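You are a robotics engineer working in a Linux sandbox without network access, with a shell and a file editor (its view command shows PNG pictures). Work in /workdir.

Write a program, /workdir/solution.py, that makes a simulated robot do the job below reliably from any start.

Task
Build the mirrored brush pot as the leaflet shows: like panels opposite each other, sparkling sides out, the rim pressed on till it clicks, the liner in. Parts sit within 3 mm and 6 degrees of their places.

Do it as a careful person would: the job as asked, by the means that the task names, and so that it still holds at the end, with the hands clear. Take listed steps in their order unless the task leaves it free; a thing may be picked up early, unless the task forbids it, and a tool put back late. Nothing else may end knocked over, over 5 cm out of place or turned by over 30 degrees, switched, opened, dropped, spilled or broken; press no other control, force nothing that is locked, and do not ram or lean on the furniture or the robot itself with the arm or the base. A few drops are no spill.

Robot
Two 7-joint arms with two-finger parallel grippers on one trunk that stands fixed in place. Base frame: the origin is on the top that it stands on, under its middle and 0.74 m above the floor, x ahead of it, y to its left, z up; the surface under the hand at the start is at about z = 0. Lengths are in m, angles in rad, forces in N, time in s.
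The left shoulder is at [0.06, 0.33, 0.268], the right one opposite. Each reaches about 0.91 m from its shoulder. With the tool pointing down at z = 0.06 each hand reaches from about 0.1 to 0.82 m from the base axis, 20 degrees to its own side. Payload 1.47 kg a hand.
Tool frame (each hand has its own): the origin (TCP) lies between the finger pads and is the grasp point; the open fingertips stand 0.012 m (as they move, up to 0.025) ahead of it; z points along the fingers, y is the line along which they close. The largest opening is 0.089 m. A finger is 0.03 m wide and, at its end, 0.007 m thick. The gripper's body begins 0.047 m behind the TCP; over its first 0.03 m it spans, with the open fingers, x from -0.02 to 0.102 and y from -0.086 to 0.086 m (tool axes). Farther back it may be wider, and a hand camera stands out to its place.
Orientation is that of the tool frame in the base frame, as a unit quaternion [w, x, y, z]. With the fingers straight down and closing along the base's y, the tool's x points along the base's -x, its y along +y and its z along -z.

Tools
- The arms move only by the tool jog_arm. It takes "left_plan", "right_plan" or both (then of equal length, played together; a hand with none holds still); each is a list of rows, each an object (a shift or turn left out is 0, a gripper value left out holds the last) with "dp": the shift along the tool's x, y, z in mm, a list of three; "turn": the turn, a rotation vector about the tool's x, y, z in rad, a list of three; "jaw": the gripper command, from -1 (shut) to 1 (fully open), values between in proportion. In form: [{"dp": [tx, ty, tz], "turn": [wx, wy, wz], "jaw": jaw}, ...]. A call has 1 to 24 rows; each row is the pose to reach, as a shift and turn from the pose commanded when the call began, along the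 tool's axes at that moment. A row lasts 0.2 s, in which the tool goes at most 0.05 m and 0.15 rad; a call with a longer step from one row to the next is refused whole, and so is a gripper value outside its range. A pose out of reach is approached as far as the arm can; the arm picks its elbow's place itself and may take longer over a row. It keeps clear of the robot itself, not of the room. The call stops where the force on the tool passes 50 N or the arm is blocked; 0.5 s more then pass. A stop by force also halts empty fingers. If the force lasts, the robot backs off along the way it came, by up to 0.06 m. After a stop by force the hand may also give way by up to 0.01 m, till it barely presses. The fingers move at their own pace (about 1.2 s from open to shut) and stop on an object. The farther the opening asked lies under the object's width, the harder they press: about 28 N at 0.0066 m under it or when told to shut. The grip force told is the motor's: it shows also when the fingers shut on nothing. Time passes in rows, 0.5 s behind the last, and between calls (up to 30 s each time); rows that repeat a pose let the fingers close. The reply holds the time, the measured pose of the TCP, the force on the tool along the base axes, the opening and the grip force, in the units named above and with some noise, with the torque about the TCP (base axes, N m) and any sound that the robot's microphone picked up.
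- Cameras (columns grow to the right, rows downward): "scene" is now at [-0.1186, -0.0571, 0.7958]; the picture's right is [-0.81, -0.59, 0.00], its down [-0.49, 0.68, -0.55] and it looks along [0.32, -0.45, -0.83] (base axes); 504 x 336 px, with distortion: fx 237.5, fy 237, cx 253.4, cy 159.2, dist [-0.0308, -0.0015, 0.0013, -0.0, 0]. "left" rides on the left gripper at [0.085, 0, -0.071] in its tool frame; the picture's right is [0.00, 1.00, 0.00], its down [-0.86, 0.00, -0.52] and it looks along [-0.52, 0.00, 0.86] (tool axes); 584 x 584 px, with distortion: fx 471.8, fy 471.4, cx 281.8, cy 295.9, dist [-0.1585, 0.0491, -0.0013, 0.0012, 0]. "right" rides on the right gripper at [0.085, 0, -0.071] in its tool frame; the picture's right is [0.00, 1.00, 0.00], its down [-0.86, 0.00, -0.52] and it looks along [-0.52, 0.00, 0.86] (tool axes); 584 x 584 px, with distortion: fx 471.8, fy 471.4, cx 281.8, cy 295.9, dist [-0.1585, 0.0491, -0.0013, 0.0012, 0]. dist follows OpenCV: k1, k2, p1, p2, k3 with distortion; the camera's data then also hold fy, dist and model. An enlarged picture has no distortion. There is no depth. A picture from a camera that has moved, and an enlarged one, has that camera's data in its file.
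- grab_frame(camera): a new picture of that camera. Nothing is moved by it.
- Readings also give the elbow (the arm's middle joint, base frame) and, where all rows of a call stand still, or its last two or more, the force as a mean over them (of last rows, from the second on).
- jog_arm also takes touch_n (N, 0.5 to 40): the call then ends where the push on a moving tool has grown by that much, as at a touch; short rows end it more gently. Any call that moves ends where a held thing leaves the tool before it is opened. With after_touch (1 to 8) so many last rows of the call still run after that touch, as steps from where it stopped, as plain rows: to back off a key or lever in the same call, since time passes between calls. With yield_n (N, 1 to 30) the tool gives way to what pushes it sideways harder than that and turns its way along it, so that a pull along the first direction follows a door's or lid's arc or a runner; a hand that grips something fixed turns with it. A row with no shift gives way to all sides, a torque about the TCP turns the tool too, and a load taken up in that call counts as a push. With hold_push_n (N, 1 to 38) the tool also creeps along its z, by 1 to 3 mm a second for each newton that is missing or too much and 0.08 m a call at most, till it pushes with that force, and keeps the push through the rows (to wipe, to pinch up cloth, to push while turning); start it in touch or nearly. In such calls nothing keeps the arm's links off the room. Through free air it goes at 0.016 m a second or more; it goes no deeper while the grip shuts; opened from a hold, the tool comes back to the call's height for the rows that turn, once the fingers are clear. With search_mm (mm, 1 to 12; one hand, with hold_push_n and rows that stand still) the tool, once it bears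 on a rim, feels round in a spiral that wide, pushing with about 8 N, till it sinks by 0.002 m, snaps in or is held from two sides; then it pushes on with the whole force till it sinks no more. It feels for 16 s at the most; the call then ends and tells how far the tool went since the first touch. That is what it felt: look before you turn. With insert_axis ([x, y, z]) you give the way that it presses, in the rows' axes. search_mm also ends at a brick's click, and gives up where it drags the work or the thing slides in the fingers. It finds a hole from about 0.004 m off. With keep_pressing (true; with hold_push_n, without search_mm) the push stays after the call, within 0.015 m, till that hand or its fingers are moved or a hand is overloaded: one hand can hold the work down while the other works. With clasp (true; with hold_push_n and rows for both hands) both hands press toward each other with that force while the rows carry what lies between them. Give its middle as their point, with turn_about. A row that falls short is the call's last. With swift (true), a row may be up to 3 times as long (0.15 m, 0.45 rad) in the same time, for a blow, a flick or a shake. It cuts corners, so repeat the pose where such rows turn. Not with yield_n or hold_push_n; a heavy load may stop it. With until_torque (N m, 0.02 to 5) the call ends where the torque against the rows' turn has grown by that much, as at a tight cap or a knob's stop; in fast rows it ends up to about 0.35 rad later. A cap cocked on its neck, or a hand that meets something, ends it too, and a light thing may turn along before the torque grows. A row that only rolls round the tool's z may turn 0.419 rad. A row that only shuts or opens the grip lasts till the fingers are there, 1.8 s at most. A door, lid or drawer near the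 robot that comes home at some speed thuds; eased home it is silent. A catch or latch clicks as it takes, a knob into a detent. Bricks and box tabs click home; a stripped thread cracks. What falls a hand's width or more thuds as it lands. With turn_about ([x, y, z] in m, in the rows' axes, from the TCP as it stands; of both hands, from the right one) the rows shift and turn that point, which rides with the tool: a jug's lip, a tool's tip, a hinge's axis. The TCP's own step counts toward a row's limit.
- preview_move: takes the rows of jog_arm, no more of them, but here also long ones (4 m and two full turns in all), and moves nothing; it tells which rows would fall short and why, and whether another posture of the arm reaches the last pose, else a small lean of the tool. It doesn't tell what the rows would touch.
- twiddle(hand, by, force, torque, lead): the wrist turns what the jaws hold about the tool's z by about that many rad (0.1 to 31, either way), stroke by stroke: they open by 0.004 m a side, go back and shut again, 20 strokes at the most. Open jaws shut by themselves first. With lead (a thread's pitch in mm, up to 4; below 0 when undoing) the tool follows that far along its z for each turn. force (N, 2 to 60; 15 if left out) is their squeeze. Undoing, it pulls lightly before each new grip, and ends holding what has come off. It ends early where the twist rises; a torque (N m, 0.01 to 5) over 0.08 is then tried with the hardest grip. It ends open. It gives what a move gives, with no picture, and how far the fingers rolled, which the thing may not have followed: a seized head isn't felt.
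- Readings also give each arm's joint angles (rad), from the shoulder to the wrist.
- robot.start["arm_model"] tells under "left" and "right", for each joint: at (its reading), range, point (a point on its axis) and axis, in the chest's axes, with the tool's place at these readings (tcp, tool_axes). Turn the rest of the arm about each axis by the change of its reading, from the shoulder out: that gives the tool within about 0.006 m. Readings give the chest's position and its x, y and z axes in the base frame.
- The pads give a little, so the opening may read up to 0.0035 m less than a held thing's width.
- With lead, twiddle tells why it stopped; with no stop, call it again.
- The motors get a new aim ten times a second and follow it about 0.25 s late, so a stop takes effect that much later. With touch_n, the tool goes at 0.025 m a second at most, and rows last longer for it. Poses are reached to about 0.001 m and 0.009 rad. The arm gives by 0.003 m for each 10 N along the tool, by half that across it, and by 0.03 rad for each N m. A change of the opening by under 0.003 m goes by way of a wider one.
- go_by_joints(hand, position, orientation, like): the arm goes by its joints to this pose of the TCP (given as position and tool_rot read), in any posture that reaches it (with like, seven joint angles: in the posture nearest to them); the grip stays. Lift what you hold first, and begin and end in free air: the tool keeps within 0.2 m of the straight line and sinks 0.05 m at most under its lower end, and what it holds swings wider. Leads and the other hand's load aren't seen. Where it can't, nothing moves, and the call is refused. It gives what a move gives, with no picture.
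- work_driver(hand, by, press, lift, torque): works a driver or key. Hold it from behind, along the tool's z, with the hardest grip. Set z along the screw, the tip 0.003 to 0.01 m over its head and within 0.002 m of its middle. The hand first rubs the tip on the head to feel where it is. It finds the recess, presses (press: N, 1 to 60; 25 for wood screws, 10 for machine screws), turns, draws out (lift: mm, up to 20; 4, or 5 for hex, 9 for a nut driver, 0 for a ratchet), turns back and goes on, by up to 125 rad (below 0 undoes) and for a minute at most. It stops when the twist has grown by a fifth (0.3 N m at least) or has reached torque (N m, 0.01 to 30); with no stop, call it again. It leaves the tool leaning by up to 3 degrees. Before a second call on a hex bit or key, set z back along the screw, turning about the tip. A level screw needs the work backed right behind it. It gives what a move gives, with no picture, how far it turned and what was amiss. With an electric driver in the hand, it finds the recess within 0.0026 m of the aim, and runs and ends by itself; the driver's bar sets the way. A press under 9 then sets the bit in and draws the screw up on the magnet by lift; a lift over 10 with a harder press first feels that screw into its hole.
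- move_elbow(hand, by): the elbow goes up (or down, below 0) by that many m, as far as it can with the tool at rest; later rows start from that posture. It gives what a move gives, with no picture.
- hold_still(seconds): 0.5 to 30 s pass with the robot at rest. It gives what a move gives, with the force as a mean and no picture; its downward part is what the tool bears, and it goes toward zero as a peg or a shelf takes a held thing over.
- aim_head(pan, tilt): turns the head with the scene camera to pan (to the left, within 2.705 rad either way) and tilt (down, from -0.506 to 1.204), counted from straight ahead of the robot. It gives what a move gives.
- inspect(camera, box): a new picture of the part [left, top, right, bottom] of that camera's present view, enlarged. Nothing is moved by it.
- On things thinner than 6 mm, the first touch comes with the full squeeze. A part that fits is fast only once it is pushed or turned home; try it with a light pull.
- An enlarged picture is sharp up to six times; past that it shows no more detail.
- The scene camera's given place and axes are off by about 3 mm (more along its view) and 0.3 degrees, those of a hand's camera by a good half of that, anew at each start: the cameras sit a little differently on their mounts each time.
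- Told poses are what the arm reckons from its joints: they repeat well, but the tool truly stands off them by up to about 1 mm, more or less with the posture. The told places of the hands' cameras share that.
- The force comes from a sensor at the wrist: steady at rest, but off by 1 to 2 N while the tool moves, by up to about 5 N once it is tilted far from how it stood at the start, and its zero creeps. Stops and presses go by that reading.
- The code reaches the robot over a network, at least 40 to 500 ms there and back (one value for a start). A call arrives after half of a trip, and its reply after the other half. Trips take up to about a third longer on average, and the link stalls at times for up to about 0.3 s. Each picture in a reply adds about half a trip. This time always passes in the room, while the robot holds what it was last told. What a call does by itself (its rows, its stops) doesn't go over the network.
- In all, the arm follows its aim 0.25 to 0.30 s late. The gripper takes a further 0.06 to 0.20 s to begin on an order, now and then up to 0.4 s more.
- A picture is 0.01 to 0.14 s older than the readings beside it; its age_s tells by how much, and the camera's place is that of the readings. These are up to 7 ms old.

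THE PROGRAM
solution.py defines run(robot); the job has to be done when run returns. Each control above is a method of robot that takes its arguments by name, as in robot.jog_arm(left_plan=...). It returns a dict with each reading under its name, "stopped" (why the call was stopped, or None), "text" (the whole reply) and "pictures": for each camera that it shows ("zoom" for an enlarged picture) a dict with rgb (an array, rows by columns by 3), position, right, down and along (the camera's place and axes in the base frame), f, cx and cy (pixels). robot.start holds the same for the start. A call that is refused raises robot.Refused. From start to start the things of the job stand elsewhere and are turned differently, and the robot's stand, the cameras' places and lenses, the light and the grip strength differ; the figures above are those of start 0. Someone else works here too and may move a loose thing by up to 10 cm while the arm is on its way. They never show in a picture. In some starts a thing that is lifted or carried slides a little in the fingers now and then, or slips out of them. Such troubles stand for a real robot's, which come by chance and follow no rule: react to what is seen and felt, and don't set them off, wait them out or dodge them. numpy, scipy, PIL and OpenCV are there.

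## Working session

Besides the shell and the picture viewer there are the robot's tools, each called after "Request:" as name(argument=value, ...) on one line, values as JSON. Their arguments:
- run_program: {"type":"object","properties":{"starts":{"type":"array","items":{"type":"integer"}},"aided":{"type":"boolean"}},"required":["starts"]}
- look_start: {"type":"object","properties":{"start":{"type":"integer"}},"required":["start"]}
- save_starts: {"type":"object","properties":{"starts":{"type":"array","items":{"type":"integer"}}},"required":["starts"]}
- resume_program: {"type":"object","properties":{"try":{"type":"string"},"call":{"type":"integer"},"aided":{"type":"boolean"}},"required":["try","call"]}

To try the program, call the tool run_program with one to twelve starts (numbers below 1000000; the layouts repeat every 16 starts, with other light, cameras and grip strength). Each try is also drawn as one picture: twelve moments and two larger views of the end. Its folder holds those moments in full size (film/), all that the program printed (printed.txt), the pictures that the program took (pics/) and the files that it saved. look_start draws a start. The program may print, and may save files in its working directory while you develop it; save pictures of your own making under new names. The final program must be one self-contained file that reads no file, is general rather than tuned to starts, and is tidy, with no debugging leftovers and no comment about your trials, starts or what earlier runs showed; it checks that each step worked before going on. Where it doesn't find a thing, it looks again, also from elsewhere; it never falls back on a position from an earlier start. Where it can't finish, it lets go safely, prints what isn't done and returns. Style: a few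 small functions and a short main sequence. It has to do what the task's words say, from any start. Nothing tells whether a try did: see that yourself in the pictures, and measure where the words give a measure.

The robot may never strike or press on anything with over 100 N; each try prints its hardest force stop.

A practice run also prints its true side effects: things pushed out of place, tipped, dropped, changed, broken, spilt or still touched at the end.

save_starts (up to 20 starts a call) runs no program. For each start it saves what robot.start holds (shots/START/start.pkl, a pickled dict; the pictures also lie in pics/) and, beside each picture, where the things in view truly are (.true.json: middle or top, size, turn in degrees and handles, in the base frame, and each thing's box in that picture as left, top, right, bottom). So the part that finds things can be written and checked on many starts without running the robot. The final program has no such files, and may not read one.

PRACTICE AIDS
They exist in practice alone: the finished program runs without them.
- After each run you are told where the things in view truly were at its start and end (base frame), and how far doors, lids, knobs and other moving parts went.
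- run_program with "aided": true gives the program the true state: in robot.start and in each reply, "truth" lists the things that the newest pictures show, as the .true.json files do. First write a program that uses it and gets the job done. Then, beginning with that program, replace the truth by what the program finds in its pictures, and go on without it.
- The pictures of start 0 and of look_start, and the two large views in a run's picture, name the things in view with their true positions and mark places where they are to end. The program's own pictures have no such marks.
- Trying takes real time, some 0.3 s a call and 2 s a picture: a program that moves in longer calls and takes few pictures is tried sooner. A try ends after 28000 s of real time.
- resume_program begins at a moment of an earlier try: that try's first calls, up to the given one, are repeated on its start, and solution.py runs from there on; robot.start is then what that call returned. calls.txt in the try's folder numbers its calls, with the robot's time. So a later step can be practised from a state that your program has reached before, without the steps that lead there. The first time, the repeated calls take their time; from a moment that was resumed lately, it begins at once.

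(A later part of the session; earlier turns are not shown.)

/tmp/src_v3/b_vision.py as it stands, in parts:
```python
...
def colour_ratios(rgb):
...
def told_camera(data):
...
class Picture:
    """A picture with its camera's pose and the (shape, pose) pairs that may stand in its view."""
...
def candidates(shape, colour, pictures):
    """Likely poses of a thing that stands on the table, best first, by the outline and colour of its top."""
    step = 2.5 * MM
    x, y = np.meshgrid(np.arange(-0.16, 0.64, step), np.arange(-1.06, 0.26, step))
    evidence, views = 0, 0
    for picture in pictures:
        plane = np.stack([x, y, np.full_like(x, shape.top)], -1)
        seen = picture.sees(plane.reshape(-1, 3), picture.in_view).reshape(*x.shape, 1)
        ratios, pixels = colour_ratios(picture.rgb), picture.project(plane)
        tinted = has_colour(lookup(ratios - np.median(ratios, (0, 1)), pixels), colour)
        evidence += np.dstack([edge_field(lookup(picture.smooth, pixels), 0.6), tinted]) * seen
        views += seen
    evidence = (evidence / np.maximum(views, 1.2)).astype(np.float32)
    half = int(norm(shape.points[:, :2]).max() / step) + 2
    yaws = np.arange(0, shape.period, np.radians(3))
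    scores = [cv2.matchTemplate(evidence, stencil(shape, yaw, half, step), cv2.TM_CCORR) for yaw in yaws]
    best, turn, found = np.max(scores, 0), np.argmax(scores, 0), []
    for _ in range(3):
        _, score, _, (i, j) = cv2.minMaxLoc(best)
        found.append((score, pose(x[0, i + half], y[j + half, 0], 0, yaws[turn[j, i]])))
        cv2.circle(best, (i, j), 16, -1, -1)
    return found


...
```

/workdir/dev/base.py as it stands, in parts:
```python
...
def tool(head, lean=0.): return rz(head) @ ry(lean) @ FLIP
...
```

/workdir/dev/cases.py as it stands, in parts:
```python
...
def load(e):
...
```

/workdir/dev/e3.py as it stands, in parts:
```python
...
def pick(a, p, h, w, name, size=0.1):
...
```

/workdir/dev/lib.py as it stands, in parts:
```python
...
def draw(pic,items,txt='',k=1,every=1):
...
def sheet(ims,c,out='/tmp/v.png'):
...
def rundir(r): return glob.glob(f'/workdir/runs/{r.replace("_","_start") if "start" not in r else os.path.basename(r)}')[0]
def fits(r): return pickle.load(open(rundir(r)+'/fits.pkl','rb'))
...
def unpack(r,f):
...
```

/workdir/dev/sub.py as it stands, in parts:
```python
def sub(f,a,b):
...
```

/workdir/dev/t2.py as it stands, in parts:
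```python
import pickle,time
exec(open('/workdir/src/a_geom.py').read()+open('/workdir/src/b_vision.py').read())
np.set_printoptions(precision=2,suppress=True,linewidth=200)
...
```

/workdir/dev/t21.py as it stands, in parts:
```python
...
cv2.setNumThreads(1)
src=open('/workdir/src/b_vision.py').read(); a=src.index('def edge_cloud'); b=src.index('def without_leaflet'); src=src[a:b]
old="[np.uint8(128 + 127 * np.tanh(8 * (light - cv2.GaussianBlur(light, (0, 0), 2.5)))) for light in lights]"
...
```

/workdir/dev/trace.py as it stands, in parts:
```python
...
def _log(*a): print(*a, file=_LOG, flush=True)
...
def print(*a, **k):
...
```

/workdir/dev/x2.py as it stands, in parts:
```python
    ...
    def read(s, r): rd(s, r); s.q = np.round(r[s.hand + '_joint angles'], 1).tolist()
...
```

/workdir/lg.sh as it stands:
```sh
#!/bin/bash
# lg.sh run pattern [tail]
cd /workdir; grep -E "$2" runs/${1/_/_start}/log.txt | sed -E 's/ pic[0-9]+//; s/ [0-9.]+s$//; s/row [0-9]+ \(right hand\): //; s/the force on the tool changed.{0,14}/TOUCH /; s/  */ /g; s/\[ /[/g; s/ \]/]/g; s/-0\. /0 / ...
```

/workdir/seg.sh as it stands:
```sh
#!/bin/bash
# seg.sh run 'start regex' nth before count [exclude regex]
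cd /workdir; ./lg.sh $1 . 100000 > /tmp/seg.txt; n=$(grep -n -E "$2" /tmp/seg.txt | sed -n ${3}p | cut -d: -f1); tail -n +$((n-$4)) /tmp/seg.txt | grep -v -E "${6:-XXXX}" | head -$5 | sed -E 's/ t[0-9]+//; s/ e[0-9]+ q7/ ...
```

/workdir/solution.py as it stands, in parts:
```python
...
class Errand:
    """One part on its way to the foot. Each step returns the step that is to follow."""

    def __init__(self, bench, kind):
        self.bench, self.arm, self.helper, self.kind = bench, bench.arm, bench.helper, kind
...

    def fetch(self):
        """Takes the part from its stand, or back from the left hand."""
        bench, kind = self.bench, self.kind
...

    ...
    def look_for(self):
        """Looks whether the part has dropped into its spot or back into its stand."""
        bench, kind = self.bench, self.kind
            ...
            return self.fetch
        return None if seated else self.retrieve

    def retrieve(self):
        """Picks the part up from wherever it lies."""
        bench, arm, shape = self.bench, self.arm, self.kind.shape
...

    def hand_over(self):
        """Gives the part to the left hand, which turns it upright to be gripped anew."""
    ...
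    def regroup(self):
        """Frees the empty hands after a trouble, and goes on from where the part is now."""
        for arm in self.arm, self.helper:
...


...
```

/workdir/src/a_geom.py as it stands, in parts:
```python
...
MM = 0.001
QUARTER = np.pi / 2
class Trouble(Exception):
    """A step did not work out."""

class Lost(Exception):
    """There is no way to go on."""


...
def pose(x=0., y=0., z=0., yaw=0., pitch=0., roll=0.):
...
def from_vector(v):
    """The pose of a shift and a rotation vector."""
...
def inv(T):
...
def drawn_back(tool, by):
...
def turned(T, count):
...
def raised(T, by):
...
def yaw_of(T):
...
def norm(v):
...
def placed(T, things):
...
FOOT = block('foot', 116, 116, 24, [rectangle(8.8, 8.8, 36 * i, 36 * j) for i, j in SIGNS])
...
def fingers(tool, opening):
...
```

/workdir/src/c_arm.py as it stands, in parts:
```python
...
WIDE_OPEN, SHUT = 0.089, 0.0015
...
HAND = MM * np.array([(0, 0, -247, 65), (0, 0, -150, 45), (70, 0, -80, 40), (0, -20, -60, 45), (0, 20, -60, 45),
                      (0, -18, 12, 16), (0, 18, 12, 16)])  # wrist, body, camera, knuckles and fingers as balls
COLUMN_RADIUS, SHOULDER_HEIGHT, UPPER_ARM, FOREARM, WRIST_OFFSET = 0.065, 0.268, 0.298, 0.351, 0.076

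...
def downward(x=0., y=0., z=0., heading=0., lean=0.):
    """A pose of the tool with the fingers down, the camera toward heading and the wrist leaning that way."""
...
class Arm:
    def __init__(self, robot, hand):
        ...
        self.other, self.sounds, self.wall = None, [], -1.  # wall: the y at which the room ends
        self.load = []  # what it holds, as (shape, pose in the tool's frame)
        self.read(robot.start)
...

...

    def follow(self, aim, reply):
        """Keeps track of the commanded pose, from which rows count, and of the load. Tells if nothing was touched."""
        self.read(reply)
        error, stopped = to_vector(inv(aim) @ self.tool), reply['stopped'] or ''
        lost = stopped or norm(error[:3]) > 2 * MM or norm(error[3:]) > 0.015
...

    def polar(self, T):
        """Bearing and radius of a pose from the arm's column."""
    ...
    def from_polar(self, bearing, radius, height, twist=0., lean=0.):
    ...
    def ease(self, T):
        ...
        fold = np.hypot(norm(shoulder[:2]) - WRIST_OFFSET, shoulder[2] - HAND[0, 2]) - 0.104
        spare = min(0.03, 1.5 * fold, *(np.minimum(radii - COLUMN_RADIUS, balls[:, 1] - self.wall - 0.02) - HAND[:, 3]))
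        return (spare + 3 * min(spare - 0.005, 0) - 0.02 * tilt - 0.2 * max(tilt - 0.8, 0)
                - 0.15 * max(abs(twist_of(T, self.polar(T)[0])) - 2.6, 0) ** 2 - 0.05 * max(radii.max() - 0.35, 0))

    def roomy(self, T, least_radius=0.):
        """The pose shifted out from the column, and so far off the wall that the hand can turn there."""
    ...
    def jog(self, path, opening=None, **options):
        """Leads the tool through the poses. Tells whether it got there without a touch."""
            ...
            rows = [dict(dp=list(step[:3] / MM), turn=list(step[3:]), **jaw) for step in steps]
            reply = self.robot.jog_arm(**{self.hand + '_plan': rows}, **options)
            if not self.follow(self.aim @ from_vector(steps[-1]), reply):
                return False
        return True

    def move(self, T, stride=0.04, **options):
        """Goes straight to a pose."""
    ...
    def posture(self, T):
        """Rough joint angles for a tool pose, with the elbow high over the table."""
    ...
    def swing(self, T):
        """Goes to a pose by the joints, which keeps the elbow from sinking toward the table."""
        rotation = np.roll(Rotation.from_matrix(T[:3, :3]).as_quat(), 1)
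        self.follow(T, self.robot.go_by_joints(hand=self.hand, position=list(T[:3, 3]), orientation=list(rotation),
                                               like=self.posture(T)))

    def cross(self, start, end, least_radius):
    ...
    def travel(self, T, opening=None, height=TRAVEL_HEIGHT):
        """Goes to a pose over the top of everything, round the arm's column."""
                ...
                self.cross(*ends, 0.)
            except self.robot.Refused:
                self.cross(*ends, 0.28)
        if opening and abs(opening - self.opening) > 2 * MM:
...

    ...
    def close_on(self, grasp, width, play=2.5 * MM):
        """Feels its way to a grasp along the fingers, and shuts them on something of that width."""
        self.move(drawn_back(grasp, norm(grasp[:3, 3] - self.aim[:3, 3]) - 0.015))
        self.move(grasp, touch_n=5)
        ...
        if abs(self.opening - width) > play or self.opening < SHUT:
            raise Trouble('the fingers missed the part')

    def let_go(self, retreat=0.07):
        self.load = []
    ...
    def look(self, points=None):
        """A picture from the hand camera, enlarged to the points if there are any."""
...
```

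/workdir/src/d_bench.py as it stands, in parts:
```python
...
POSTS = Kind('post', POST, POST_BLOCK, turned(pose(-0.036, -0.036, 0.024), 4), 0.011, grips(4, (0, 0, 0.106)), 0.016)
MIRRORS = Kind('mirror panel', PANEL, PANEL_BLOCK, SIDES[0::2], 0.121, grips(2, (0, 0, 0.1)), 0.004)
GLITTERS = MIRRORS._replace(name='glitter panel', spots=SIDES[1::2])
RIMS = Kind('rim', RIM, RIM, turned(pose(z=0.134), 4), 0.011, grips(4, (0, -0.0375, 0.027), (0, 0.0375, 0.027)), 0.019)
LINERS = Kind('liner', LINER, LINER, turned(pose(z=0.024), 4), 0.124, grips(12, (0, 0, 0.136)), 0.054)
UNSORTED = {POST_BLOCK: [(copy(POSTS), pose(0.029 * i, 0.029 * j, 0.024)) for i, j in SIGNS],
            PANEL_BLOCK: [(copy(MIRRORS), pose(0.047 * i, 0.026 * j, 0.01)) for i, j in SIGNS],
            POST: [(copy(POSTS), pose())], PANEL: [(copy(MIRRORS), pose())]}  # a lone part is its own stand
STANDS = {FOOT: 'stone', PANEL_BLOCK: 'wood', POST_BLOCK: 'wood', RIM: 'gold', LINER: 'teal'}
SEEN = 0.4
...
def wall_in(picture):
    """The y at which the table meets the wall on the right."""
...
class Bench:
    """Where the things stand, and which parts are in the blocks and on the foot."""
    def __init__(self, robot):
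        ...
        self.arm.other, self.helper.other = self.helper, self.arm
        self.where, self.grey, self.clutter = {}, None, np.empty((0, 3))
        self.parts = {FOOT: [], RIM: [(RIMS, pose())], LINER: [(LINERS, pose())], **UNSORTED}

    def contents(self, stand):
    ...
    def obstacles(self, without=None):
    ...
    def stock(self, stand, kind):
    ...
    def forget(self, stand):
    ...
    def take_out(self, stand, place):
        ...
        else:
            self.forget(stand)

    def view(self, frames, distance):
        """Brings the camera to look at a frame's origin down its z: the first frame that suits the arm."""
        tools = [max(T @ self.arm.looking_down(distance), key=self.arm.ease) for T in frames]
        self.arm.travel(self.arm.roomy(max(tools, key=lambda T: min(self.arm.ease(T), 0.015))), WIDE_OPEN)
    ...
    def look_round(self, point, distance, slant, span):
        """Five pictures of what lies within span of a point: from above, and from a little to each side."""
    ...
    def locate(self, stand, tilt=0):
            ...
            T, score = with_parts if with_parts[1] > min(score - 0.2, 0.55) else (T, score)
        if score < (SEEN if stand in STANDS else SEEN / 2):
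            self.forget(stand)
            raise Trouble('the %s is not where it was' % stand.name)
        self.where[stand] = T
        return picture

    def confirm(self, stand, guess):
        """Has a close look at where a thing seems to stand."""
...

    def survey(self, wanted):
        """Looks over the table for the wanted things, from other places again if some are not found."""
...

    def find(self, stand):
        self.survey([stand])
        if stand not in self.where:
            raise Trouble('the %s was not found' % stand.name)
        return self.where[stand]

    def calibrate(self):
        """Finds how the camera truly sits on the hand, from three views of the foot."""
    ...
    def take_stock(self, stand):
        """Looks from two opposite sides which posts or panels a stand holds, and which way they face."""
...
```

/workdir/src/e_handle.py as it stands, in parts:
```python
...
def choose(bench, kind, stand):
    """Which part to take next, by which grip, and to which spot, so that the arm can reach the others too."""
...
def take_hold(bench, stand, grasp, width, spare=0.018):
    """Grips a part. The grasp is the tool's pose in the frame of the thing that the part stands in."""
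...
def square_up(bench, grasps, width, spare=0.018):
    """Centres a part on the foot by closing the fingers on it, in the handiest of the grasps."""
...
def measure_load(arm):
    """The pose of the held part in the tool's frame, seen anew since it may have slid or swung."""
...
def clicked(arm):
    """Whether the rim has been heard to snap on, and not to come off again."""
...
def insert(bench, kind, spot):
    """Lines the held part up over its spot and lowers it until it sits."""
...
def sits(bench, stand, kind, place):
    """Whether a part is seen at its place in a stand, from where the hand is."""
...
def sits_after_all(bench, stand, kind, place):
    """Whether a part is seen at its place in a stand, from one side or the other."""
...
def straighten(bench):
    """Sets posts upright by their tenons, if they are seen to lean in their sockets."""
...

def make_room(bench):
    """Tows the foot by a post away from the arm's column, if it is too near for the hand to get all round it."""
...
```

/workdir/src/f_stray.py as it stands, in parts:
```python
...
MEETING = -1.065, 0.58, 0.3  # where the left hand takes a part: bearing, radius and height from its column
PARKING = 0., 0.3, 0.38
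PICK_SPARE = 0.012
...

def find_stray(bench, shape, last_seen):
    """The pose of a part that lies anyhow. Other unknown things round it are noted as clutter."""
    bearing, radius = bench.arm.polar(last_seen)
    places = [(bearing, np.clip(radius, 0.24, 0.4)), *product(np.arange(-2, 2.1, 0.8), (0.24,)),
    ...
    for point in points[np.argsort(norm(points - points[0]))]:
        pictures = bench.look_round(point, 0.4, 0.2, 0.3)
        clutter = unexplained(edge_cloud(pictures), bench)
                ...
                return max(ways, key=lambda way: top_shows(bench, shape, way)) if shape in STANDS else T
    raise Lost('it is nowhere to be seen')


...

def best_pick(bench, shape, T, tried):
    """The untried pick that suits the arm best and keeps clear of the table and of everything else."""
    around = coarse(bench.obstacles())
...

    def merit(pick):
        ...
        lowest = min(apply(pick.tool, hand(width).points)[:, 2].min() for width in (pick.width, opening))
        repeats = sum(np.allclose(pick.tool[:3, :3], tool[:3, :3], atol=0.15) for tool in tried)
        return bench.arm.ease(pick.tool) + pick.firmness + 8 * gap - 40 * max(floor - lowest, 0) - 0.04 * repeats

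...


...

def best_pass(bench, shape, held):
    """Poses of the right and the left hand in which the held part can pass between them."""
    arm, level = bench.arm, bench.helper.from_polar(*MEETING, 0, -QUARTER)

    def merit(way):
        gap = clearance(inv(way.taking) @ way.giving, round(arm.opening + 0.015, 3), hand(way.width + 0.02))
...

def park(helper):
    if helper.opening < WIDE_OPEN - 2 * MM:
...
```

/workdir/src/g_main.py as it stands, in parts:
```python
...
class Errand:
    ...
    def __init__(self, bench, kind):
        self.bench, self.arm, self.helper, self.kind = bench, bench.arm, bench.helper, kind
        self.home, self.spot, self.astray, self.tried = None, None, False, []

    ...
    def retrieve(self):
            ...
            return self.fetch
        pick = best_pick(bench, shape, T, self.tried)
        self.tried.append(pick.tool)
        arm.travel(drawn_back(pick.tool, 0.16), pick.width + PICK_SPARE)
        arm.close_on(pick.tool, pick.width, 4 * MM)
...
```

Request:
run_program(starts=[49,55,57], aided=true)

```text
start 49: the program ran to its end; ended at 1137 s after 564 calls; force stops 0; side effects: none; picture: runs/031_start49/film.png
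truly, at the start (base frame, m): stone pot foot middle [0.206, -0.226, 0.012], turned -87.0 degrees; grooved post middle [0.116, -0.051, 0.079], turned -178.0 degrees; crushed mirror panel middle [0.226, -0.379, 0.064], turned -62.0 degrees; grooved post middle [0.118, -0.109, 0.079], turned -178.0 degrees; glitter panel middle [0.268, -0.463, 0.064], turned -62.0 degrees; grooved post middle [0.174, -0.049, 0.079], turned -178.0 degrees; crushed mirror panel middle [0.272, -0.354, 0.064], turned -62.0 degrees; grooved post middle [0.176, -0.107, 0.079], turned -178.0 degrees; glitter panel middle [0.314, -0.438, 0.064], turned -62.0 degrees; teal pot liner middle [0.134, -0.455, 0.068], turned 61.0 degrees; square pot rim middle [0.36, -0.019, 0.009], turned -113.0 degrees; brush pot leaflet middle [0.525, -0.368, 0.133], turned -96.0 degrees; braced canvas middle [0.27, 0.195, 0.008], turned 0.0 degrees; post block middle [0.146, -0.079, 0.012], turned -88.0 degrees; panel block middle [0.27, -0.409, 0.017], turned -62.0 degrees
truly, at the end (base frame, m): stone pot foot middle [0.206, -0.226, 0.012], turned -87.0 degrees; grooved post middle [0.172, -0.264, 0.079], turned 2.0 degrees; crushed mirror panel middle [0.242, -0.224, 0.078], turned 92.0 degrees; grooved post middle [0.168, -0.192, 0.079], turned -87.0 degrees; glitter panel middle [0.204, -0.19, 0.078], turned -177.0 degrees; grooved post middle [0.24, -0.189, 0.079], turned -178.0 degrees; crushed mirror panel middle [0.171, -0.228, 0.078], turned -87.0 degrees; grooved post middle [0.243, -0.26, 0.079], turned 93.0 degrees; glitter panel middle [0.207, -0.262, 0.078], turned 2.0 degrees; teal pot liner middle [0.205, -0.227, 0.092], turned -31.0 degrees; square pot rim middle [0.206, -0.226, 0.143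], turned 92.0 degrees; post block middle [0.146, -0.079, 0.012], turned -88.0 degrees; panel block middle [0.27, -0.409, 0.017], turned -62.0 degrees; brush pot leaflet middle [0.525, -0.368, 0.133], turned -96.0 degrees; braced canvas middle [0.27, 0.195, 0.008], turned 0.0 degrees
rim: INJECTED drop
rim: INJECTED drop
liner: INJECTED drop
liner: INJECTED drop
VERDICT 10 parts, worst mm/deg [1.4 1. ]

start 55: the program ran to its end; ended at 1205 s after 791 calls; force stops 0; side effects: none; picture: runs/031_start55/film.png
truly, at the start (base frame, m): stone pot foot middle [0.222, -0.344, 0.012], turned 115.0 degrees; grooved post middle [0.148, -0.143, 0.079], turned 175.0 degrees; crushed mirror panel middle [0.237, -0.509, 0.064], turned -108.0 degrees; grooved post middle [0.142, -0.201, 0.079], turned 175.0 degrees; glitter panel middle [0.205, -0.597, 0.064], turned -108.0 degrees; grooved post middle [0.205, -0.148, 0.079], turned 175.0 degrees; crushed mirror panel middle [0.287, -0.525, 0.064], turned -108.0 degrees; grooved post middle [0.2, -0.206, 0.079], turned 175.0 degrees; glitter panel middle [0.254, -0.614, 0.064], turned -108.0 degrees; teal pot liner middle [0.08, -0.479, 0.068], turned 53.0 degrees; square pot rim middle [0.173, -0.038, 0.009], turned 83.0 degrees; braced canvas middle [0.27, 0.095, 0.008], turned 0.0 degrees; panel block middle [0.246, -0.561, 0.017], turned -108.0 degrees; post block middle [0.174, -0.174, 0.012], turned -95.0 degrees; short frame moulding middle [0.275, 0.217, 0.011], turned -180.0 degrees
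truly, at the end (base frame, m): stone pot foot middle [0.24, -0.338, 0.012], turned 121.0 degrees; crushed mirror panel middle [0.259, -0.369, 0.078], turned 31.0 degrees; grooved post middle [0.228, -0.387, 0.079], turned 31.0 degrees; glitter panel middle [0.209, -0.356, 0.078], turned -59.0 degrees; grooved post middle [0.191, -0.325, 0.079], turned -59.0 degrees; crushed mirror panel middle [0.222, -0.307, 0.078], turned -150.0 degrees; grooved post middle [0.253, -0.289, 0.079], turned -149.0 degrees; square pot rim middle [0.114, -0.051, 0.009], turned 89.0 degrees; post block middle [0.174, -0.175, 0.012], turned -95.0 degrees; braced canvas middle [0.27, 0.095, 0.008], turned 0.0 degrees; short frame moulding middle [0.275, 0.217, 0.011], turned -180.0 degrees; short frame moulding middle [0.275, 0.295, 0.011], turned -180.0 degrees
rim: the fingers met something on their way
rim: the fingers met something on their way
rim: the fingers met something on their way
rim: the fingers met something on their way
rim: the fingers met something on their way
rim: the fingers met something on their way
rim: the fingers met something on their way
rim: the fingers met something on their way
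rim: the fingers met something on their way
rim: the fingers met something on their way
rim: the fingers met something on their way
rim: the fingers met something on their way
rim: the fingers met something on their way
rim: the fingers met something on their way
rim: the fingers met something on their way
rim: the fingers met something on their way
rim: the fingers met something on their way
rim: the fingers met something on their way
rim: the fingers met something on their way
rim: the fingers met something on their way
LOST it could not be set in

start 57: the program ran to its end; ended at 1600 s after 1007 calls; force stops 0; side effects: none; picture: runs/031_start57/film.png
truly, at the start (base frame, m): stone pot foot middle [0.228, -0.343, 0.012], turned 66.0 degrees; grooved post middle [0.206, -0.169, 0.079], turned 180.0 degrees; crushed mirror panel middle [0.23, -0.501, 0.064], turned -78.0 degrees; grooved post middle [0.206, -0.227, 0.079], turned 180.0 degrees; glitter panel middle [0.247, -0.593, 0.064], turned -78.0 degrees; grooved post middle [0.264, -0.169, 0.079], turned 180.0 degrees; crushed mirror panel middle [0.281, -0.49, 0.064], turned -78.0 degrees; grooved post middle [0.264, -0.227, 0.079], turned 180.0 degrees; glitter panel middle [0.297, -0.583, 0.064], turned -78.0 degrees; teal pot liner middle [0.055, -0.513, 0.068], turned 124.0 degrees; square pot rim middle [0.206, -0.072, 0.009], turned 18.0 degrees; braced canvas middle [0.27, 0.095, 0.008], turned 0.0 degrees; short frame moulding middle [0.275, 0.216, 0.011], turned 180.0 degrees; post block middle [0.235, -0.198, 0.012], turned -90.0 degrees; panel block middle [0.264, -0.542, 0.017], turned -78.0 degrees; short frame moulding middle [0.275, 0.294, 0.011], turned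 180.0 degrees
truly, at the end (base frame, m): stone pot foot middle [0.24, -0.345, 0.012], turned 61.0 degrees; grooved post middle [0.191, -0.359, 0.079], turned -30.0 degrees; crushed mirror panel middle [0.223, -0.377, 0.078], turned -29.0 degrees; grooved post middle [0.289, -0.332, 0.079], turned 151.0 degrees; glitter panel middle [0.272, -0.363, 0.078], turned 61.0 degrees; grooved post middle [0.254, -0.395, 0.079], turned 61.0 degrees; crushed mirror panel middle [0.257, -0.314, 0.078], turned 151.0 degrees; grooved post middle [0.226, -0.296, 0.079], turned -119.0 degrees; glitter panel middle [0.209, -0.328, 0.078], turned -119.0 degrees; teal pot liner middle [0.055, -0.513, 0.068], turned 124.0 degrees; square pot rim middle [0.238, -0.351, 0.154], turned 152.0 degrees; short frame moulding middle [0.275, 0.294, 0.011], turned 180.0 degrees; short frame moulding middle [0.275, 0.216, 0.011], turned 180.0 degrees; picture frame leaflet middle [0.569, 0.52, 0.133], turned -90.0 degrees; post block middle [0.235, -0.198, 0.012], turned -90.0 degrees
rim: INJECTED drop
rim: the foot is not where it was
rim: the foot was not found
rim: the foot was not found
rim: the foot was not found
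rim: the foot was not found
rim: the foot was not found
rim: the foot was not found
rim: the foot was not found
rim: the foot was not found
rim: the foot was not found
rim: the foot was not found
rim: the foot was not found
rim: the foot was not found
rim: the foot was not found
rim: the foot was not found
rim: the foot was not found
rim: the foot was not found
rim: the foot was not found
rim: the foot was not found
LOST it could not be set in
```

```bash
cd /workdir; ./seg.sh 031_55 '>>>> rim: the fingers met' 1 9 44 'move<cross|move<travel|LEFT'; echo ...; ./seg.sh 031_57 '>>>> rim: INJ' 1 3 60 'move<cross|move<travel|LEFT' | grep -E 'fit|TRUTH|>>>|insert' | head -20; wc -l /tmp/t23.txt
```

```text
 fit#122 sits<set_in panel 0.83 [0.1 0 0.7 0 0 0.2] ERR [-0.1 -1.2 1.5] yaw 0.0 tilt 0/0.0
== step rim fetch
249 swing<cross [168.3 -74.4 319.8] F [-0.4 0 0.3] o18.7 g0 q 1.25 
250 grip<travel [168.6 -74.6 320] F [-0.5 -0.1 0.3] o36.7 g0 q 1.25 
 fit#123 locate<take_hold rim 0.85 [-1.7 0.9 0.2 0 0 -0.1] ERR [-0.9 -0.9 0.7] yaw 0.5 tilt 0/0.0
253 move<close_on [168.2 -76.5 82] F [-0.4 -0.1 0.5] o36.7 g0 q 1.24 
254 move<close_on [168.7 -75.7 40] F [-0.2 -0.2 0.7] o36.7 g1 q 1.25 TOUCH 
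>>>> rim: the fingers met something on their way
== step rim regroup
255 regroup<add [168.6 -75.6 40.2] F [-0.3 -0.2 0.2] o36.7 g0 q 1.25 
257 grip<let_go [168.6 -75.6 40.1] F [-0.4 -0.1 0.1] o51.9 g0 q 1.25 
258 move<let_go [167.9 -76.3 110.1] F [-0.5 0.1 0.1] o51.9 g0 q 1.23 
== step rim fetch
261 swing<cross [111.6 -625.3 420.5] F [-0.7 0 0.6] o51.9 g0 q 0.02 
262 grip<travel [112 -625.3 420.3] F [-0.7 -0.1 0.4] o88.9 g0 q 0.02 
 ## TRUTH moved square pot rim [0.173, -0.038, 0.009] 83.0 -> [0.114, -0.051, 0.009] 89.0 0
265 swing<cross [306.2 -501.8 419.6] F [-0.4 -0.5 0.1] o88.9 g0 q 0.01 
268 swing<cross [355.8 -277.6 420] F [0 -0.6 -0.2] o88.9 g0 q 0.00 
271 swing<cross [231.4 -83.9 419.8] F [-0.2 -0.3 -0.1] o88.9 g0 q -0.01 
274 swing<cross [133.5 -84.4 319.4] F [-0.2 0.3 0.1] o88.9 g0 q -1.15 
 fit#124 locate<confirm rim 0.74 [-0.3 -0.2 -0.4 0 0 -0.8] ERR [0.7 -1.7 -0.4] yaw 0.2 tilt 0/0.0
277 swing<cross [114.6 -14.9 320.2] F [-0.3 0.3 0.2] o88.9 g0 q -1.74 
278 grip<travel [115.1 -15 320.4] F [-0.5 0.1 0.2] o36.7 g0 q -1.74 
 fit#125 locate<take_hold rim 0.62 [0 0.7 0.9 0 0 0] ERR [0.7 -0.9 0.5] yaw 0.2 tilt 0/0.0
281 move<close_on [115.4 -14.1 81.6] F [-0.5 0.1 0.4] o36.7 g0 q -1.74 
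282 move<close_on [116 -14.5 59.6] F [-0.2 0.1 0.3] o36.7 g0 q -1.74 right hand out of reac=row 1 (row 1: the arm would meet the robot's body; short by 0.006 m and 0.0 rad)
>>>> rim: the fingers met something on their way
== step rim regroup
283 regroup<add [116 -14.3 59.9] F [-0.4 0.2 0.1] o36.7 g0 q -1.74 
285 grip<let_go [116 -14.3 59.8] F [-0.3 0.2 0.1] o51.7 g0 q -1.74 
286 move<let_go [115.6 -14.6 129.6] F [-0.4 0.1 -0.1] o51.7 g0 q -1.75 
== step rim fetch
289 swing<cross [111.7 -625.4 420.5] F [-0.6 -0.3 0.3] o51.7 g0 q 0.02 
290 grip<travel [112 -625.4 420.4] F [-0.6 -0.1 0.1] o88.9 g0 q 0.02 
293 swing<cross [306 -501.4 420.2] F [-0.4 -0.4 -0.1] o88.9 g0 q 0.00 
296 swing<cross [355.5 -277.6 420] F [-0.1 -0.5 -0.2] o88.9 g0 q 0.00 
299 swing<cross [231.7 -84.3 419.7] F [-0.1 -0.1 -0.6] o88.9 g0 q -0.00 
302 swing<cross [133.6 -84.5 320.1] F [-0.3 0.4 0.2] o88.9 g0 q -1.14 
 fit#126 locate<confirm rim 0.74 [-0.2 -0.1 -0.4 0 0 -0.8] ERR [0.8 -1.6 -0.4] yaw 0.2 tilt 0/0.0
305 swing<cross [114.9 -15 320.4] F [-0.4 0.1 -0.2] o88.9 g0 q -1.74 
306 grip<travel [115 -15.3 320.2] F [-0.3 0 -0.2] o36.7 g0 q -1.74 
 fit#127 locate<take_hold rim 0.62 [-0.2 0.8 0.9 0 0 -0] ERR [0.6 -0.7 0.5] yaw 0.1 tilt 0/0.0
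309 move<close_on [115.5 -14.2 81] F [-0.7 0.1 0] o36.7 g0 q -1.75 
310 move<close_on [115.3 -13.7 61.5] F [-0.4 0 0.2] o36.7 g0 q -1.74 right hand out of reac=row 1 (row 1: the arm would meet the robot's body; short by 0.007 m and 0.0 rad)
...
259 grip<insert [221.5 -377.5 242.4] F [0.3 -0.3 0.2] o27.4 g0 q 0.22 
260 grip<insert [221.5 -377.5 242.3] F [0.2 -0.3 0.3] o0.0 g22 q 0.22 
>>>> rim: INJECTED drop
 fit#124 locate<sits foot 0.56 [0.6 0.1 -1.5 0 0 -0.4] ERR [-0.7 0.7 -0.6] yaw -0.6 tilt 0/0.2
 fit#125 locate<sits foot 0.37 [0.3 0.1 -0.5 0 0 -0.1] ERR [-0.5 0.6 0.4] yaw -0.3 tilt 0/0.2
>>>> rim: the foot is not where it was
>>>> rim: the foot was not found
>>>> rim: the foot was not found
49 /tmp/t23.txt
```

```bash
cd /workdir && cat > dev/t24.py <<'EOF'
exec(open('/workdir/dev/lib.py').read())
def surveys(r):
    L=[]
    for f in sorted(glob.glob(rundir(r)+'/pics/*right.json')):
        d=json.load(open(f)); d['rgb']=np.array(Image.open(f[:-5]+'.png').convert('RGB')); L.append(d)
    L=[d for d in L if d['position'][2]>.48]
    mount=np.eye(4); mount[:3]=np.array([[0,1,0],[-.856,0,-.517],[-.517,0,.856],[.085,0,-.071]]).T
    return [[Picture(d,told_camera(d),fingers(told_camera(d)@inv(mount),.089)) for d in L[k:k+4]] for k in range(0,min(len(L),16),4)]
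if __name__=='__main__':
  ims=[]
  for r in '031_57','031_55':
    for P in surveys(r)[:4 if r=='031_57' else 2]:
        print(r,[(round(s,2),T[:2,3].round(3).tolist(),round(np.degrees(yaw_of(T)))) for s,T in candidates(FOOT,'stone',P)])
        ims.append(draw(P[3],[],k=.6))
  sh,p=unpack('031_57',fits('031_57')[125]); sh2,p2=unpack('031_55',fits('031_55')[124])
  sheet([ims[3],draw(surveys('031_57')[1][2],[],k=.6),draw(p,[],k=.6)],3)
EOF
python3 dev/t24.py
```

```text
031_57 [(1.03, [0.228, -0.343], 66), (0.57, [0.265, -0.36], 66), (0.57, [0.213, -0.38], 69)]
031_57 [(0.49, [0.238, -0.353], 63), (0.47, [0.23, -0.193], 0), (0.43, [0.345, -0.413], 60)]
031_57 [(0.5, [0.343, -0.495], 12), (0.46, [0.353, -0.543], 12), (0.45, [0.328, -0.44], 54)]
031_57 [(0.58, [-0.005, 0.002], 36), (0.55, [0.23, -0.193], 0), (0.44, [-0.035, 0.03], 54)]
031_55 [(1.16, [0.223, -0.343], 24), (0.66, [0.068, -0.333], 6), (0.61, [0.26, -0.325], 24)]
031_55 [(0.65, [0.068, -0.333], 6), (0.56, [0.243, -0.338], 30), (0.53, [0.178, -0.18], 84)]
```

View /tmp/v.png

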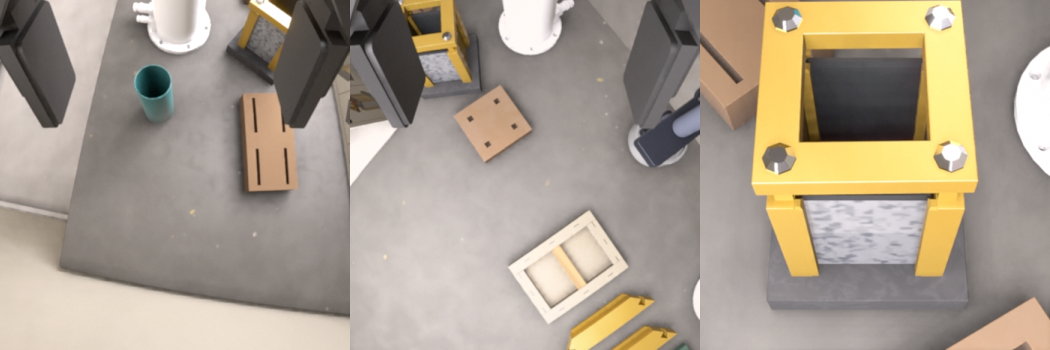

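```bash
cd /workdir && cat > /tmp/ed.py <<'EOF'
exec(open('/workdir/dev/sub.py').read())
f='src/c_arm.py'
sub(f,"""        self.load = []  # what""","""        self.failed = []  # grasps that did not work
        self.load = []  # what""")
sub(f,"COLUMN_RADIUS, SHOULDER_HEIGHT, UPPER_ARM, FOREARM, WRIST_OFFSET = 0.065, 0.268, 0.298, 0.351, 0.076","COLUMN_RADIUS, MAST_RADIUS = 0.065, 0.045\nSHOULDER_HEIGHT, UPPER_ARM, FOREARM, WRIST_OFFSET = 0.268, 0.298, 0.351, 0.076")
sub(f,"""        spare = min(0.03, 1.5 * fold, *(np.minimum(radii - COLUMN_RADIUS, balls[:, 1] - self.wall - 0.02) - HAND[:, 3]))
""","""        room = np.min([radii - COLUMN_RADIUS, norm(balls[:, :2]) - MAST_RADIUS, balls[:, 1] - self.wall - 0.02], 0)
        spare = min(0.03, 1.5 * fold, *(room - HAND[:, 3]))
        failures = sum(norm(T[:3, 3] - F[:3, 3]) < 0.012 and np.allclose(T, F, atol=0.22) for F in self.failed)
""")
sub(f,"- 0.2 * max(tilt - 0.8, 0)\n","- 0.2 * max(tilt - 0.8, 0) - 0.02 * failures\n")
sub(f,"""        self.move(drawn_back(grasp, norm(""","""        self.failed.append(grasp)
        self.move(drawn_back(grasp, norm(""")
sub(f,"""            raise Trouble('the fingers missed the part')
""","""            raise Trouble('the fingers missed the part')
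        self.failed.pop()
""")
f='src/f_stray.py'
sub(f,"def best_pick(bench, shape, T, tried)","def best_pick(bench, shape, T)")
sub(f,"The untried pick","The pick")
sub(f,"""        repeats = sum(np.allclose(pick.tool[:3, :3], tool[:3, :3], atol=0.15) for tool in tried)
""","")
sub(f," - 0.04 * repeats","")
f='src/g_main.py'
sub(f,"self.home, self.spot, self.astray, self.tried = None, None, False, []","self.home, self.spot, self.astray = None, None, False")
sub(f,"T, self.tried)","T)"); sub(f,"        self.tried.append(pick.tool)\n","")
f='src/d_bench.py'
sub(f,"self.where, self.grey, self.clutter = {}, None,","self.where, self.last_seen, self.grey, self.clutter = {}, {}, None,")
sub(f,"""        if score < (SEEN if stand in STANDS else SEEN / 2):
""","""        expected = stand not in STANDS or stand is FOOT and self.parts[FOOT] and norm((T - guess)[:3, 3]) < 3 * MM
        if score < (SEEN / 2 if expected else SEEN):
""")
sub(f,"""        self.where[stand] = T
        return picture""","""        self.where[stand] = self.last_seen[stand] = T
        return picture""")
s=open('/workdir/'+f).read()
a=s.index("    def survey("); b=s.index("    def find(")
s=s[:a]+'''    def sweep(self, radius, height, shift):
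        """Pictures from round the arm's column."""
        arm, pictures = self.arm, []
        for bearing in np.radians([-80, -35, 10, 55]):
            arm.travel(arm.roomy(arm.from_polar(bearing + shift, radius, height, 0, -0.45)), WIDE_OPEN)
            pictures.append(arm.look())
        if self.grey is None:
            arm.wall, self.grey = wall_in(pictures[0]), np.median([colour_ratios(p.rgb) for p in pictures], (0, 1, 2))
        return pictures

    def survey(self, wanted):
        """Looks for the wanted things where they were last, then all over the table, from other places again."""
        def missing():
            return [stand for stand in wanted if stand not in self.where]

        for stand in missing():
            if stand in self.last_seen:
                self.confirm(stand, self.last_seen[stand])
        for place in (0.3, 0.42, 0), (0.36, 0.48, -0.35), (0.25, 0.42, 0.35):
            pictures = self.sweep(*place) if missing() else []
            for stand in missing():
                least = 0.4 if stand is FOOT and self.parts[FOOT] else 0.6  # its walls hide much of the foot
                for score, guess in candidates(stand, STANDS[stand], pictures):
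                    free = all(norm((guess - T)[:3, 3]) > 0.07 for T in (self.arm.base, *self.where.values()))
                    if score > least and free and stand not in self.where:
                        self.confirm(stand, guess)

'''+s[b:]
open('/workdir/'+f,'w').write(s)
sub('src/b_vision.py',"    for _ in range(3):\n        _, score","    for _ in range(5):\n        _, score")
EOF
python3 /tmp/ed.py; ./mk.sh dev/trace.py dev/inject.py; ./lg.sh 031_49 'gems|mouth|^picks|measure_load<hand'; wc -l /tmp/t23.txt
```

```text
1373 solution.py
gems [-7.2 -9.4 -9.3 -7 -2.2 -1.8 -1.6 3.7 -0.9 3.9 10.2 -2.2 0.4 3.8 8.9 5.4] 16
gems [87.9 57.4 66.3 104.9 125.1 55.7 71 145.3 150 83.2 113.9 175.6 119.2 86.6 119.1 130.3] 16
picks [(np.float64(0.063), np.float64(0.022), 11, 0.019, [0.76, 0.48, 0.03, 0.01])]
 fit#139 measure_load<hand_over rim 0.65 [-0.2 0.5 -1.7 -0.1 0 0] ERR [-0.8 0.4 0.2] yaw -0.0 tilt 180/179.3 SLID [0.3 1.3 -1.5]
 fit#140 measure_load<hand_over rim 0.75 [-0.1 0.1 0.1 -0.1 0 0.1] ERR [-0.7 0.3 -0] yaw -0.2 tilt 180/179.4 SLID [0.5 0.7 0.2]
 fit#166 top_shows<find_stray mouth 0.87 [-0.8 -0.3 0.4 0 0 0] 
 fit#178 top_shows<find_stray mouth 0.80 [-1.4 0.8 0.7 0 0 -0] 
55 /tmp/t23.txt
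```

```bash
cd /workdir && cat > src/g_main.py <<'EOF'


# ---------------------------------------------------------------- the job

ORDER = [POSTS] * 4 + [MIRRORS] * 2 + [GLITTERS] * 2 + [RIMS, LINERS]


class Errand:
    """One part on its way to the foot. Each step returns the step that is to follow."""

    def __init__(self, bench, kind):
        self.bench, self.arm, self.helper, self.kind = bench, bench.arm, bench.helper, kind
        self.home, self.spot, self.setbacks = None, None, 0
        self.distances = [0.4, 0.33, 0.45]  # from which to search for it, if it goes astray

    def fetch(self):
        """Takes the part from its stand, or back from the left hand."""
        bench, kind = self.bench, self.kind
        stand = kind.shape if self.helper.load else kind.stand
        bench.where.update(placed(self.helper.tool, self.helper.load))
        bench.find(FOOT)
        bench.survey([stand])
        if stand in bench.where and not bench.stock(stand, kind):
            bench.take_stock(stand)
        if not bench.stock(stand, kind):
            return self.fetch if self.helper.load else self.retrieve
        place, grip, spot = choose(bench, kind, stand)
        take_hold(bench, stand, place @ grip, kind.width)
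        self.home, self.spot = place if bench.contents(stand) else None, spot
        self.arm.load = [(kind.shape, inv(grip))]
        bench.take_out(stand, place)
        if self.helper.load:
            park(self.helper)
        self.arm.move(raised(self.arm.aim, 0.03), 0.006)
        return self.set_in

    def set_in(self):
        insert(self.bench, self.kind, self.spot)
        self.arm.let_go()
        self.arm.lost_at = self.arm.tool
        (centre_liner if self.kind is LINERS else straighten)(self.bench)
        return None if sits(self.bench, FOOT, self.kind, self.spot) else self.look_for

    def look_for(self):
        """Looks whether the part has dropped into its spot or back into its stand."""
        bench, kind = self.bench, self.kind
        if sits_after_all(bench, FOOT, kind, self.spot) and (kind is not RIMS or clicked(self.arm)):
            return None
        if self.home is not None and sits_after_all(bench, kind.stand, kind, self.home):
            bench.parts[kind.stand], self.spot = UNSORTED[kind.stand], None
            return self.fetch
        bench.strays.add(kind.shape)
        return self.retrieve

    def retrieve(self):
        """Picks the part up from wherever it lies."""
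        bench, arm, shape = self.bench, self.arm, self.kind.shape
        if not self.distances:
            raise Lost('the %s is nowhere to be seen' % self.kind.name)
        self.spot = None
        T = find_stray(bench, shape, self.distances[0])
        if T is None:
            self.distances.pop(0)
            raise Trouble('it was not found')
        if shape is self.kind.stand and T[2, 2] > 0.99:
            bench.where[shape] = T
            return self.fetch
        pick = best_pick(bench, shape, T)
        arm.travel(drawn_back(pick.tool, 0.16), pick.width + PICK_SPARE)
        arm.close_on(pick.tool, pick.width, 4 * MM)
        arm.load = [(shape, inv(pick.grip))]
        arm.move(raised(drawn_back(arm.aim, 0.02), 0.02), 0.006)
        return self.regrip

    def regrip(self):
        hand_over(self.bench)
        self.bench.view([raised(self.bench.find(FOOT), 0.075)], 0.33)
        straighten(self.bench)
        return self.fetch

    def regroup(self):
        """Frees the empty hands after a trouble, and goes on from where the part is now."""
        bench, kind = self.bench, self.kind
        free_hands(bench)
        bench.forget(kind.shape)
        if self.arm.load or self.helper.load:
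            return self.regrip if self.arm.load else self.fetch
        if self.spot is not None:
            return self.look_for
        self.setbacks += 1
        if kind.shape in bench.strays and (kind.shape is kind.stand or self.setbacks % 3):
            return self.retrieve
        bench.forget(kind.stand)
        return self.fetch


def free_hands(bench):
    """Draws back the hands that hold nothing."""
    for arm in bench.arm, bench.helper:
        with suppress(Trouble):
            arm.jog([arm.aim] * 8)
    if not bench.arm.load:
        bench.arm.let_go()
    if not bench.helper.load:
        park(bench.helper)


def pursue(name, step, recover):
    """Follows a step and those that it leads to until none is left. After a trouble it goes on with recover."""
    for _ in range(40):
        try:
            _log('== step', name, getattr(step, '__name__', ''))
            step = step()
        except Trouble as trouble:
            print('%s: %s' % (name, trouble))
            step = recover
        if step is None:
            return
    raise Lost('too much went wrong with the %s' % name)


def persist(bench, name, action):
    """Repeats an action of the empty hand until it works."""
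    def again():
        free_hands(bench)
        action(bench)

    pursue(name, lambda: action(bench), again)


def look_over(bench):
    park(bench.helper)
    bench.survey(list(STANDS))
    bench.calibrate()


def add(bench, kind):
    errand = Errand(bench, kind)
    pursue(kind.name, errand.fetch, errand.regroup)
    bench.parts[FOOT].append((kind, errand.spot))


def withdraw(bench):
    """Leaves both hands empty and clear of everything."""
    for arm in bench.arm, bench.helper:
        with suppress(Trouble):
            if arm.load:
                put_down(bench, arm)
            park(arm)


def run(robot):
    bench = Bench(robot)
    try:
        persist(bench, 'survey', look_over)
        add(bench, ORDER[0])
        persist(bench, 'foot', make_room)
        for kind in ORDER[1:]:
            add(bench, kind)
        print('The pot is built.')
    except Lost as reason:
        print('Not set in: %s (%s).' % (', '.join(kind.name for kind in ORDER[len(bench.parts[FOOT]):]), reason))
    withdraw(bench)
EOF
cat > /tmp/ed.py <<'EOF'
exec(open('/workdir/dev/sub.py').read())
f='src/c_arm.py'
sub(f,'''        rotation = np.roll(Rotation.from_matrix(T[:3, :3]).as_quat(), 1)
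        self.follow(T, self.robot.go_by_joints(hand=self.hand, position=list(T[:3, 3]), orientation=list(rotation),
                                               like=self.posture(T)))
''','''        rotation = np.roll(Rotation.from_matrix(T[:3, :3]).as_quat(), 1)
        self.command(T, self.robot.go_by_joints,
                     hand=self.hand, position=list(T[:3, 3]), orientation=list(rotation), like=self.posture(T))
''')
sub(f,'''            reply = self.robot.jog_arm(**{self.hand + '_plan': rows}, **options)
            if not self.follow(self.aim @ from_vector(steps[-1]), reply):
''','''            options[self.hand + '_plan'] = rows
            if not self.command(self.aim @ from_vector(steps[-1]), self.robot.jog_arm, **options):
''')
sub(f,'''    def follow(self, aim, reply):
        """Keeps track of the commanded pose, from which rows count, and of the load. Tells if nothing was touched."""
        self.read(reply)
''','''    def command(self, aim, control, **arguments):
        """Makes a move and keeps track of the commanded pose and the load. Tells whether nothing was touched."""
        try:
            reply = control(**arguments)
        except self.robot.Refused as refusal:
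            raise NoWay(refusal) from None
        self.read(reply)
''')
sub(f,"            except self.robot.Refused:\n                self.cross","            except NoWay:\n                self.cross")
sub('src/a_geom.py','''class Lost(''','''class NoWay(Trouble):
    """The robot has refused a move."""


class Lost(''')
f='src/d_bench.py'
sub(f,"raise Trouble('the %s was not found' % stand.name)","raise (Lost if stand is FOOT else Trouble)('the %s was not found' % stand.name)")
sub(f,"        self.where, self.last_seen, self.grey, self.clutter = {}, {}, None, np.empty((0, 3))\n","        self.where, self.last_seen, self.strays = {}, {}, set()\n        self.grey, self.clutter = None, np.empty((0, 3))  # the table's colour, and points of unknown things\n")
sub(f,"""        else:
            self.forget(stand)

    def view(""","""        else:
            self.forget(stand)
            self.strays.discard(stand)

    def view(""")
f='src/e_handle.py'
sub(f,'''def make_room(bench):''','''def centre_liner(bench):
    for heading in 0, QUARTER:
        square_up(bench, turned(downward(z=0.173, heading=heading), 2), LINERS.width)


def make_room(bench):''')
f='src/f_stray.py'
sub(f,"def find_stray(bench, shape, last_seen)","def find_stray(bench, shape, distance)")
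sub(f,"The pose of a part that lies anyhow. Other","The pose of a part that lies anyhow, if it is found. Other")
sub(f,"polar(last_seen)","polar(bench.arm.lost_at)"); sub(f,"look_round(point, 0.4, 0.2","look_round(point, distance, 0.2")
sub(f,"    raise Lost('it is nowhere to be seen')\n","    return None\n")
sub(f,"PARKING = 0., 0.3, 0.38","PARKING = {'left': (0., 0.3, 0.38), 'right': (-0.8, 0.3, 0.38)}")
s=open('/workdir/'+f).read(); a=s.index("def park(")
s=s[:a]+'''def hand_over(bench):
    """Gives the held part to the left hand, which turns it upright to be gripped anew."""
    arm, helper, (shape, held) = bench.arm, bench.helper, bench.arm.load[0]
    level = helper.from_polar(*MEETING, 0, -QUARTER)
    arm.travel(best_pass(arm, level, shape, held).giving)
    giving, taking, hold, width = best_pass(arm, level, shape, measure_load(arm))
    arm.travel(giving)
    for T in level, taking:
        helper.move(drawn_back(T, 0.1), opening=width + 0.02)
    helper.close_on(taking, width, 4 * MM)
    helper.load = [(shape, inv(hold))]
    arm.let_go(0.16)
    for T in level, level @ pose(yaw=-np.arctan2(hold[2, 1], hold[2, 0])):
        helper.move(T)


def put_down(bench, arm):
    """Sets what a hand holds on a free place of the table."""
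    things = cKDTree(bench.obstacles().points[:, :2])
    x, y = max(product(np.arange(0.26, 0.4, 0.02), np.arange(-0.6, -0.05, 0.02)),
               key=lambda point: min(things.query(point)[0], 0.09) - 0.1 * norm(point - arm.tool[:2, 3]))
    place = arm.from_polar(*arm.polar(pose(x, y)), 0.01)
    arm.travel(raised(place, 0.16))
    arm.move(place, 0.008, touch_n=4)
    arm.let_go()


def park(arm):
    if arm.opening < WIDE_OPEN - 2 * MM:
        arm.let_go(0.1)
        arm.grip(WIDE_OPEN)
    arm.travel(arm.from_polar(*PARKING[arm.hand]), height=0.38)
'''
s=s.replace("def best_pass(bench, shape, held):","def best_pass(arm, level, shape, held):").replace("    arm, level = bench.arm, bench.helper.from_polar(*MEETING, 0, -QUARTER)\n\n","")
open('/workdir/'+f,'w').write(s)
EOF
python3 /tmp/ed.py; ./mk.sh dev/trace.py dev/inject.py; sleep 120; wc -l /tmp/t23.txt; python3 - <<'EOF'
import ast
n=[0,0,0]; N=0
for l in open('/tmp/t23.txt'):
    i=l.index('[['); o=ast.literal_eval(l[i:]); ok=[bool(g) and g[0][1]<=7 and g[0][2]<=4 for g in o]; N+=1
    n=[a+b for a,b in zip(n,ok)]
    if not all(ok): print(l[:i],[g[:1] for g in o])
print(N,n)
EOF
```

```text
1448 solution.py
60 /tmp/t23.txt
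48.4 post 108  [[(0.58, 164, 17)], [(0.56, 163, 17)], [(0.56, 163, 18)]]
49.3 panel 0  [[(0.15, 238, 85)], [(0.22, 176, 89)], [(0.14, 69, 88)]]
50.2 panel 90  [[(0.56, 3, 1)], [(0.36, 233, 2)], [(0.57, 4, 0)]]
50.4 panel 90  [[(0.26, 72, 86)], [(0.38, 87, 85)], [(0.15, 39, 53)]]
50.3 post 13  [[(0.48, 214, 76)], [(0.69, 2, 0)], [(0.7, 2, 0)]]
52.1 rim 0  [[(0.82, 3, 1)], [(0.82, 3, 0)], [(0.58, 3, 9)]]
52.3 panel 90  [[(0.27, 154, 4)], [(0.48, 3, 1)], [(0.48, 1, 0)]]
52.2 post 100  [[(0.6, 7, 2)], [(0.65, 4, 2)], [(0.55, 11, 1)]]
58.1 liner 0  [[(0.67, 136, 1)], [(0.69, 1, 0)], [(0.69, 1, 0)]]
58.2 panel 27  [[(0.75, 1, 0)], [(0.06, 255, 62)], [(0.74, 1, 0)]]
58.3 panel 27  [[(0.72, 1, 0)], [(0.28, 43, 49)], [(0.73, 1, 0)]]
58.0 post 0  [[(0.34, 231, 89)], [(0.33, 242, 89)], [(0.45, 253, 90)]]
025_49:59 post 12  [[(0.21, 271, 77)], [(0.61, 331, 77)], [(0.43, 271, 77)]]
025_49:77 post 12  [[(0.58, 8, 2)], [(0.6, 332, 77)], [(0.59, 10, 2)]]
025_49:91 post 12  [[(0.66, 1, 0)], [(0.59, 321, 76)], [(0.67, 2, 0)]]
025_60:50 post 103  [[(0.62, 9, 5)], [(0.71, 4, 0)], [(0.55, 14, 0)]]
025_60:64 post 103  [[(0.77, 3, 2)], [(0.69, 2, 5)], [(0.75, 4, 1)]]
025_60:78 post 103  [[(0.79, 4, 1)], [(0.77, 6, 2)], [(0.74, 9, 2)]]
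025_60:92 post 103  [[(0.6, 13, 3)], [(0.73, 3, 1)], [(0.69, 4, 2)]]
025_60:106 post 103  [[(0.81, 4, 1)], [(0.75, 6, 2)], [(0.73, 9, 1)]]
025_60:120 post 103  [[(0.79, 3, 0)], [(0.69, 9, 1)], [(0.69, 11, 2)]]
025_60:148 post 103  [[(0.7, 12, 0)], [(0.63, 11, 4)], [(0.79, 3, 1)]]
026_48:113 panel 90  [[(0.64, 2, 1)], [(0.32, 42, 0)], [(0.34, 23, 1)]]
026_48:177 panel 90  [[(0.29, 41, 2)], [(0.31, 57, 20)], [(0.2, 32, 0)]]
026_49:47 post 90  [[(0.73, 2, 0)], [(0.61, 260, 1)], [(0.76, 2, 0)]]
026_60:36 post 13  [[(0.69, 8, 3)], [(0.73, 5, 0)], [(0.7, 6, 2)]]
027_49:138 rim 0  [[(0.61, 1, 8)], [(0.79, 3, 0)], [(0.79, 3, 1)]]
60 [45, 44, 46]
```

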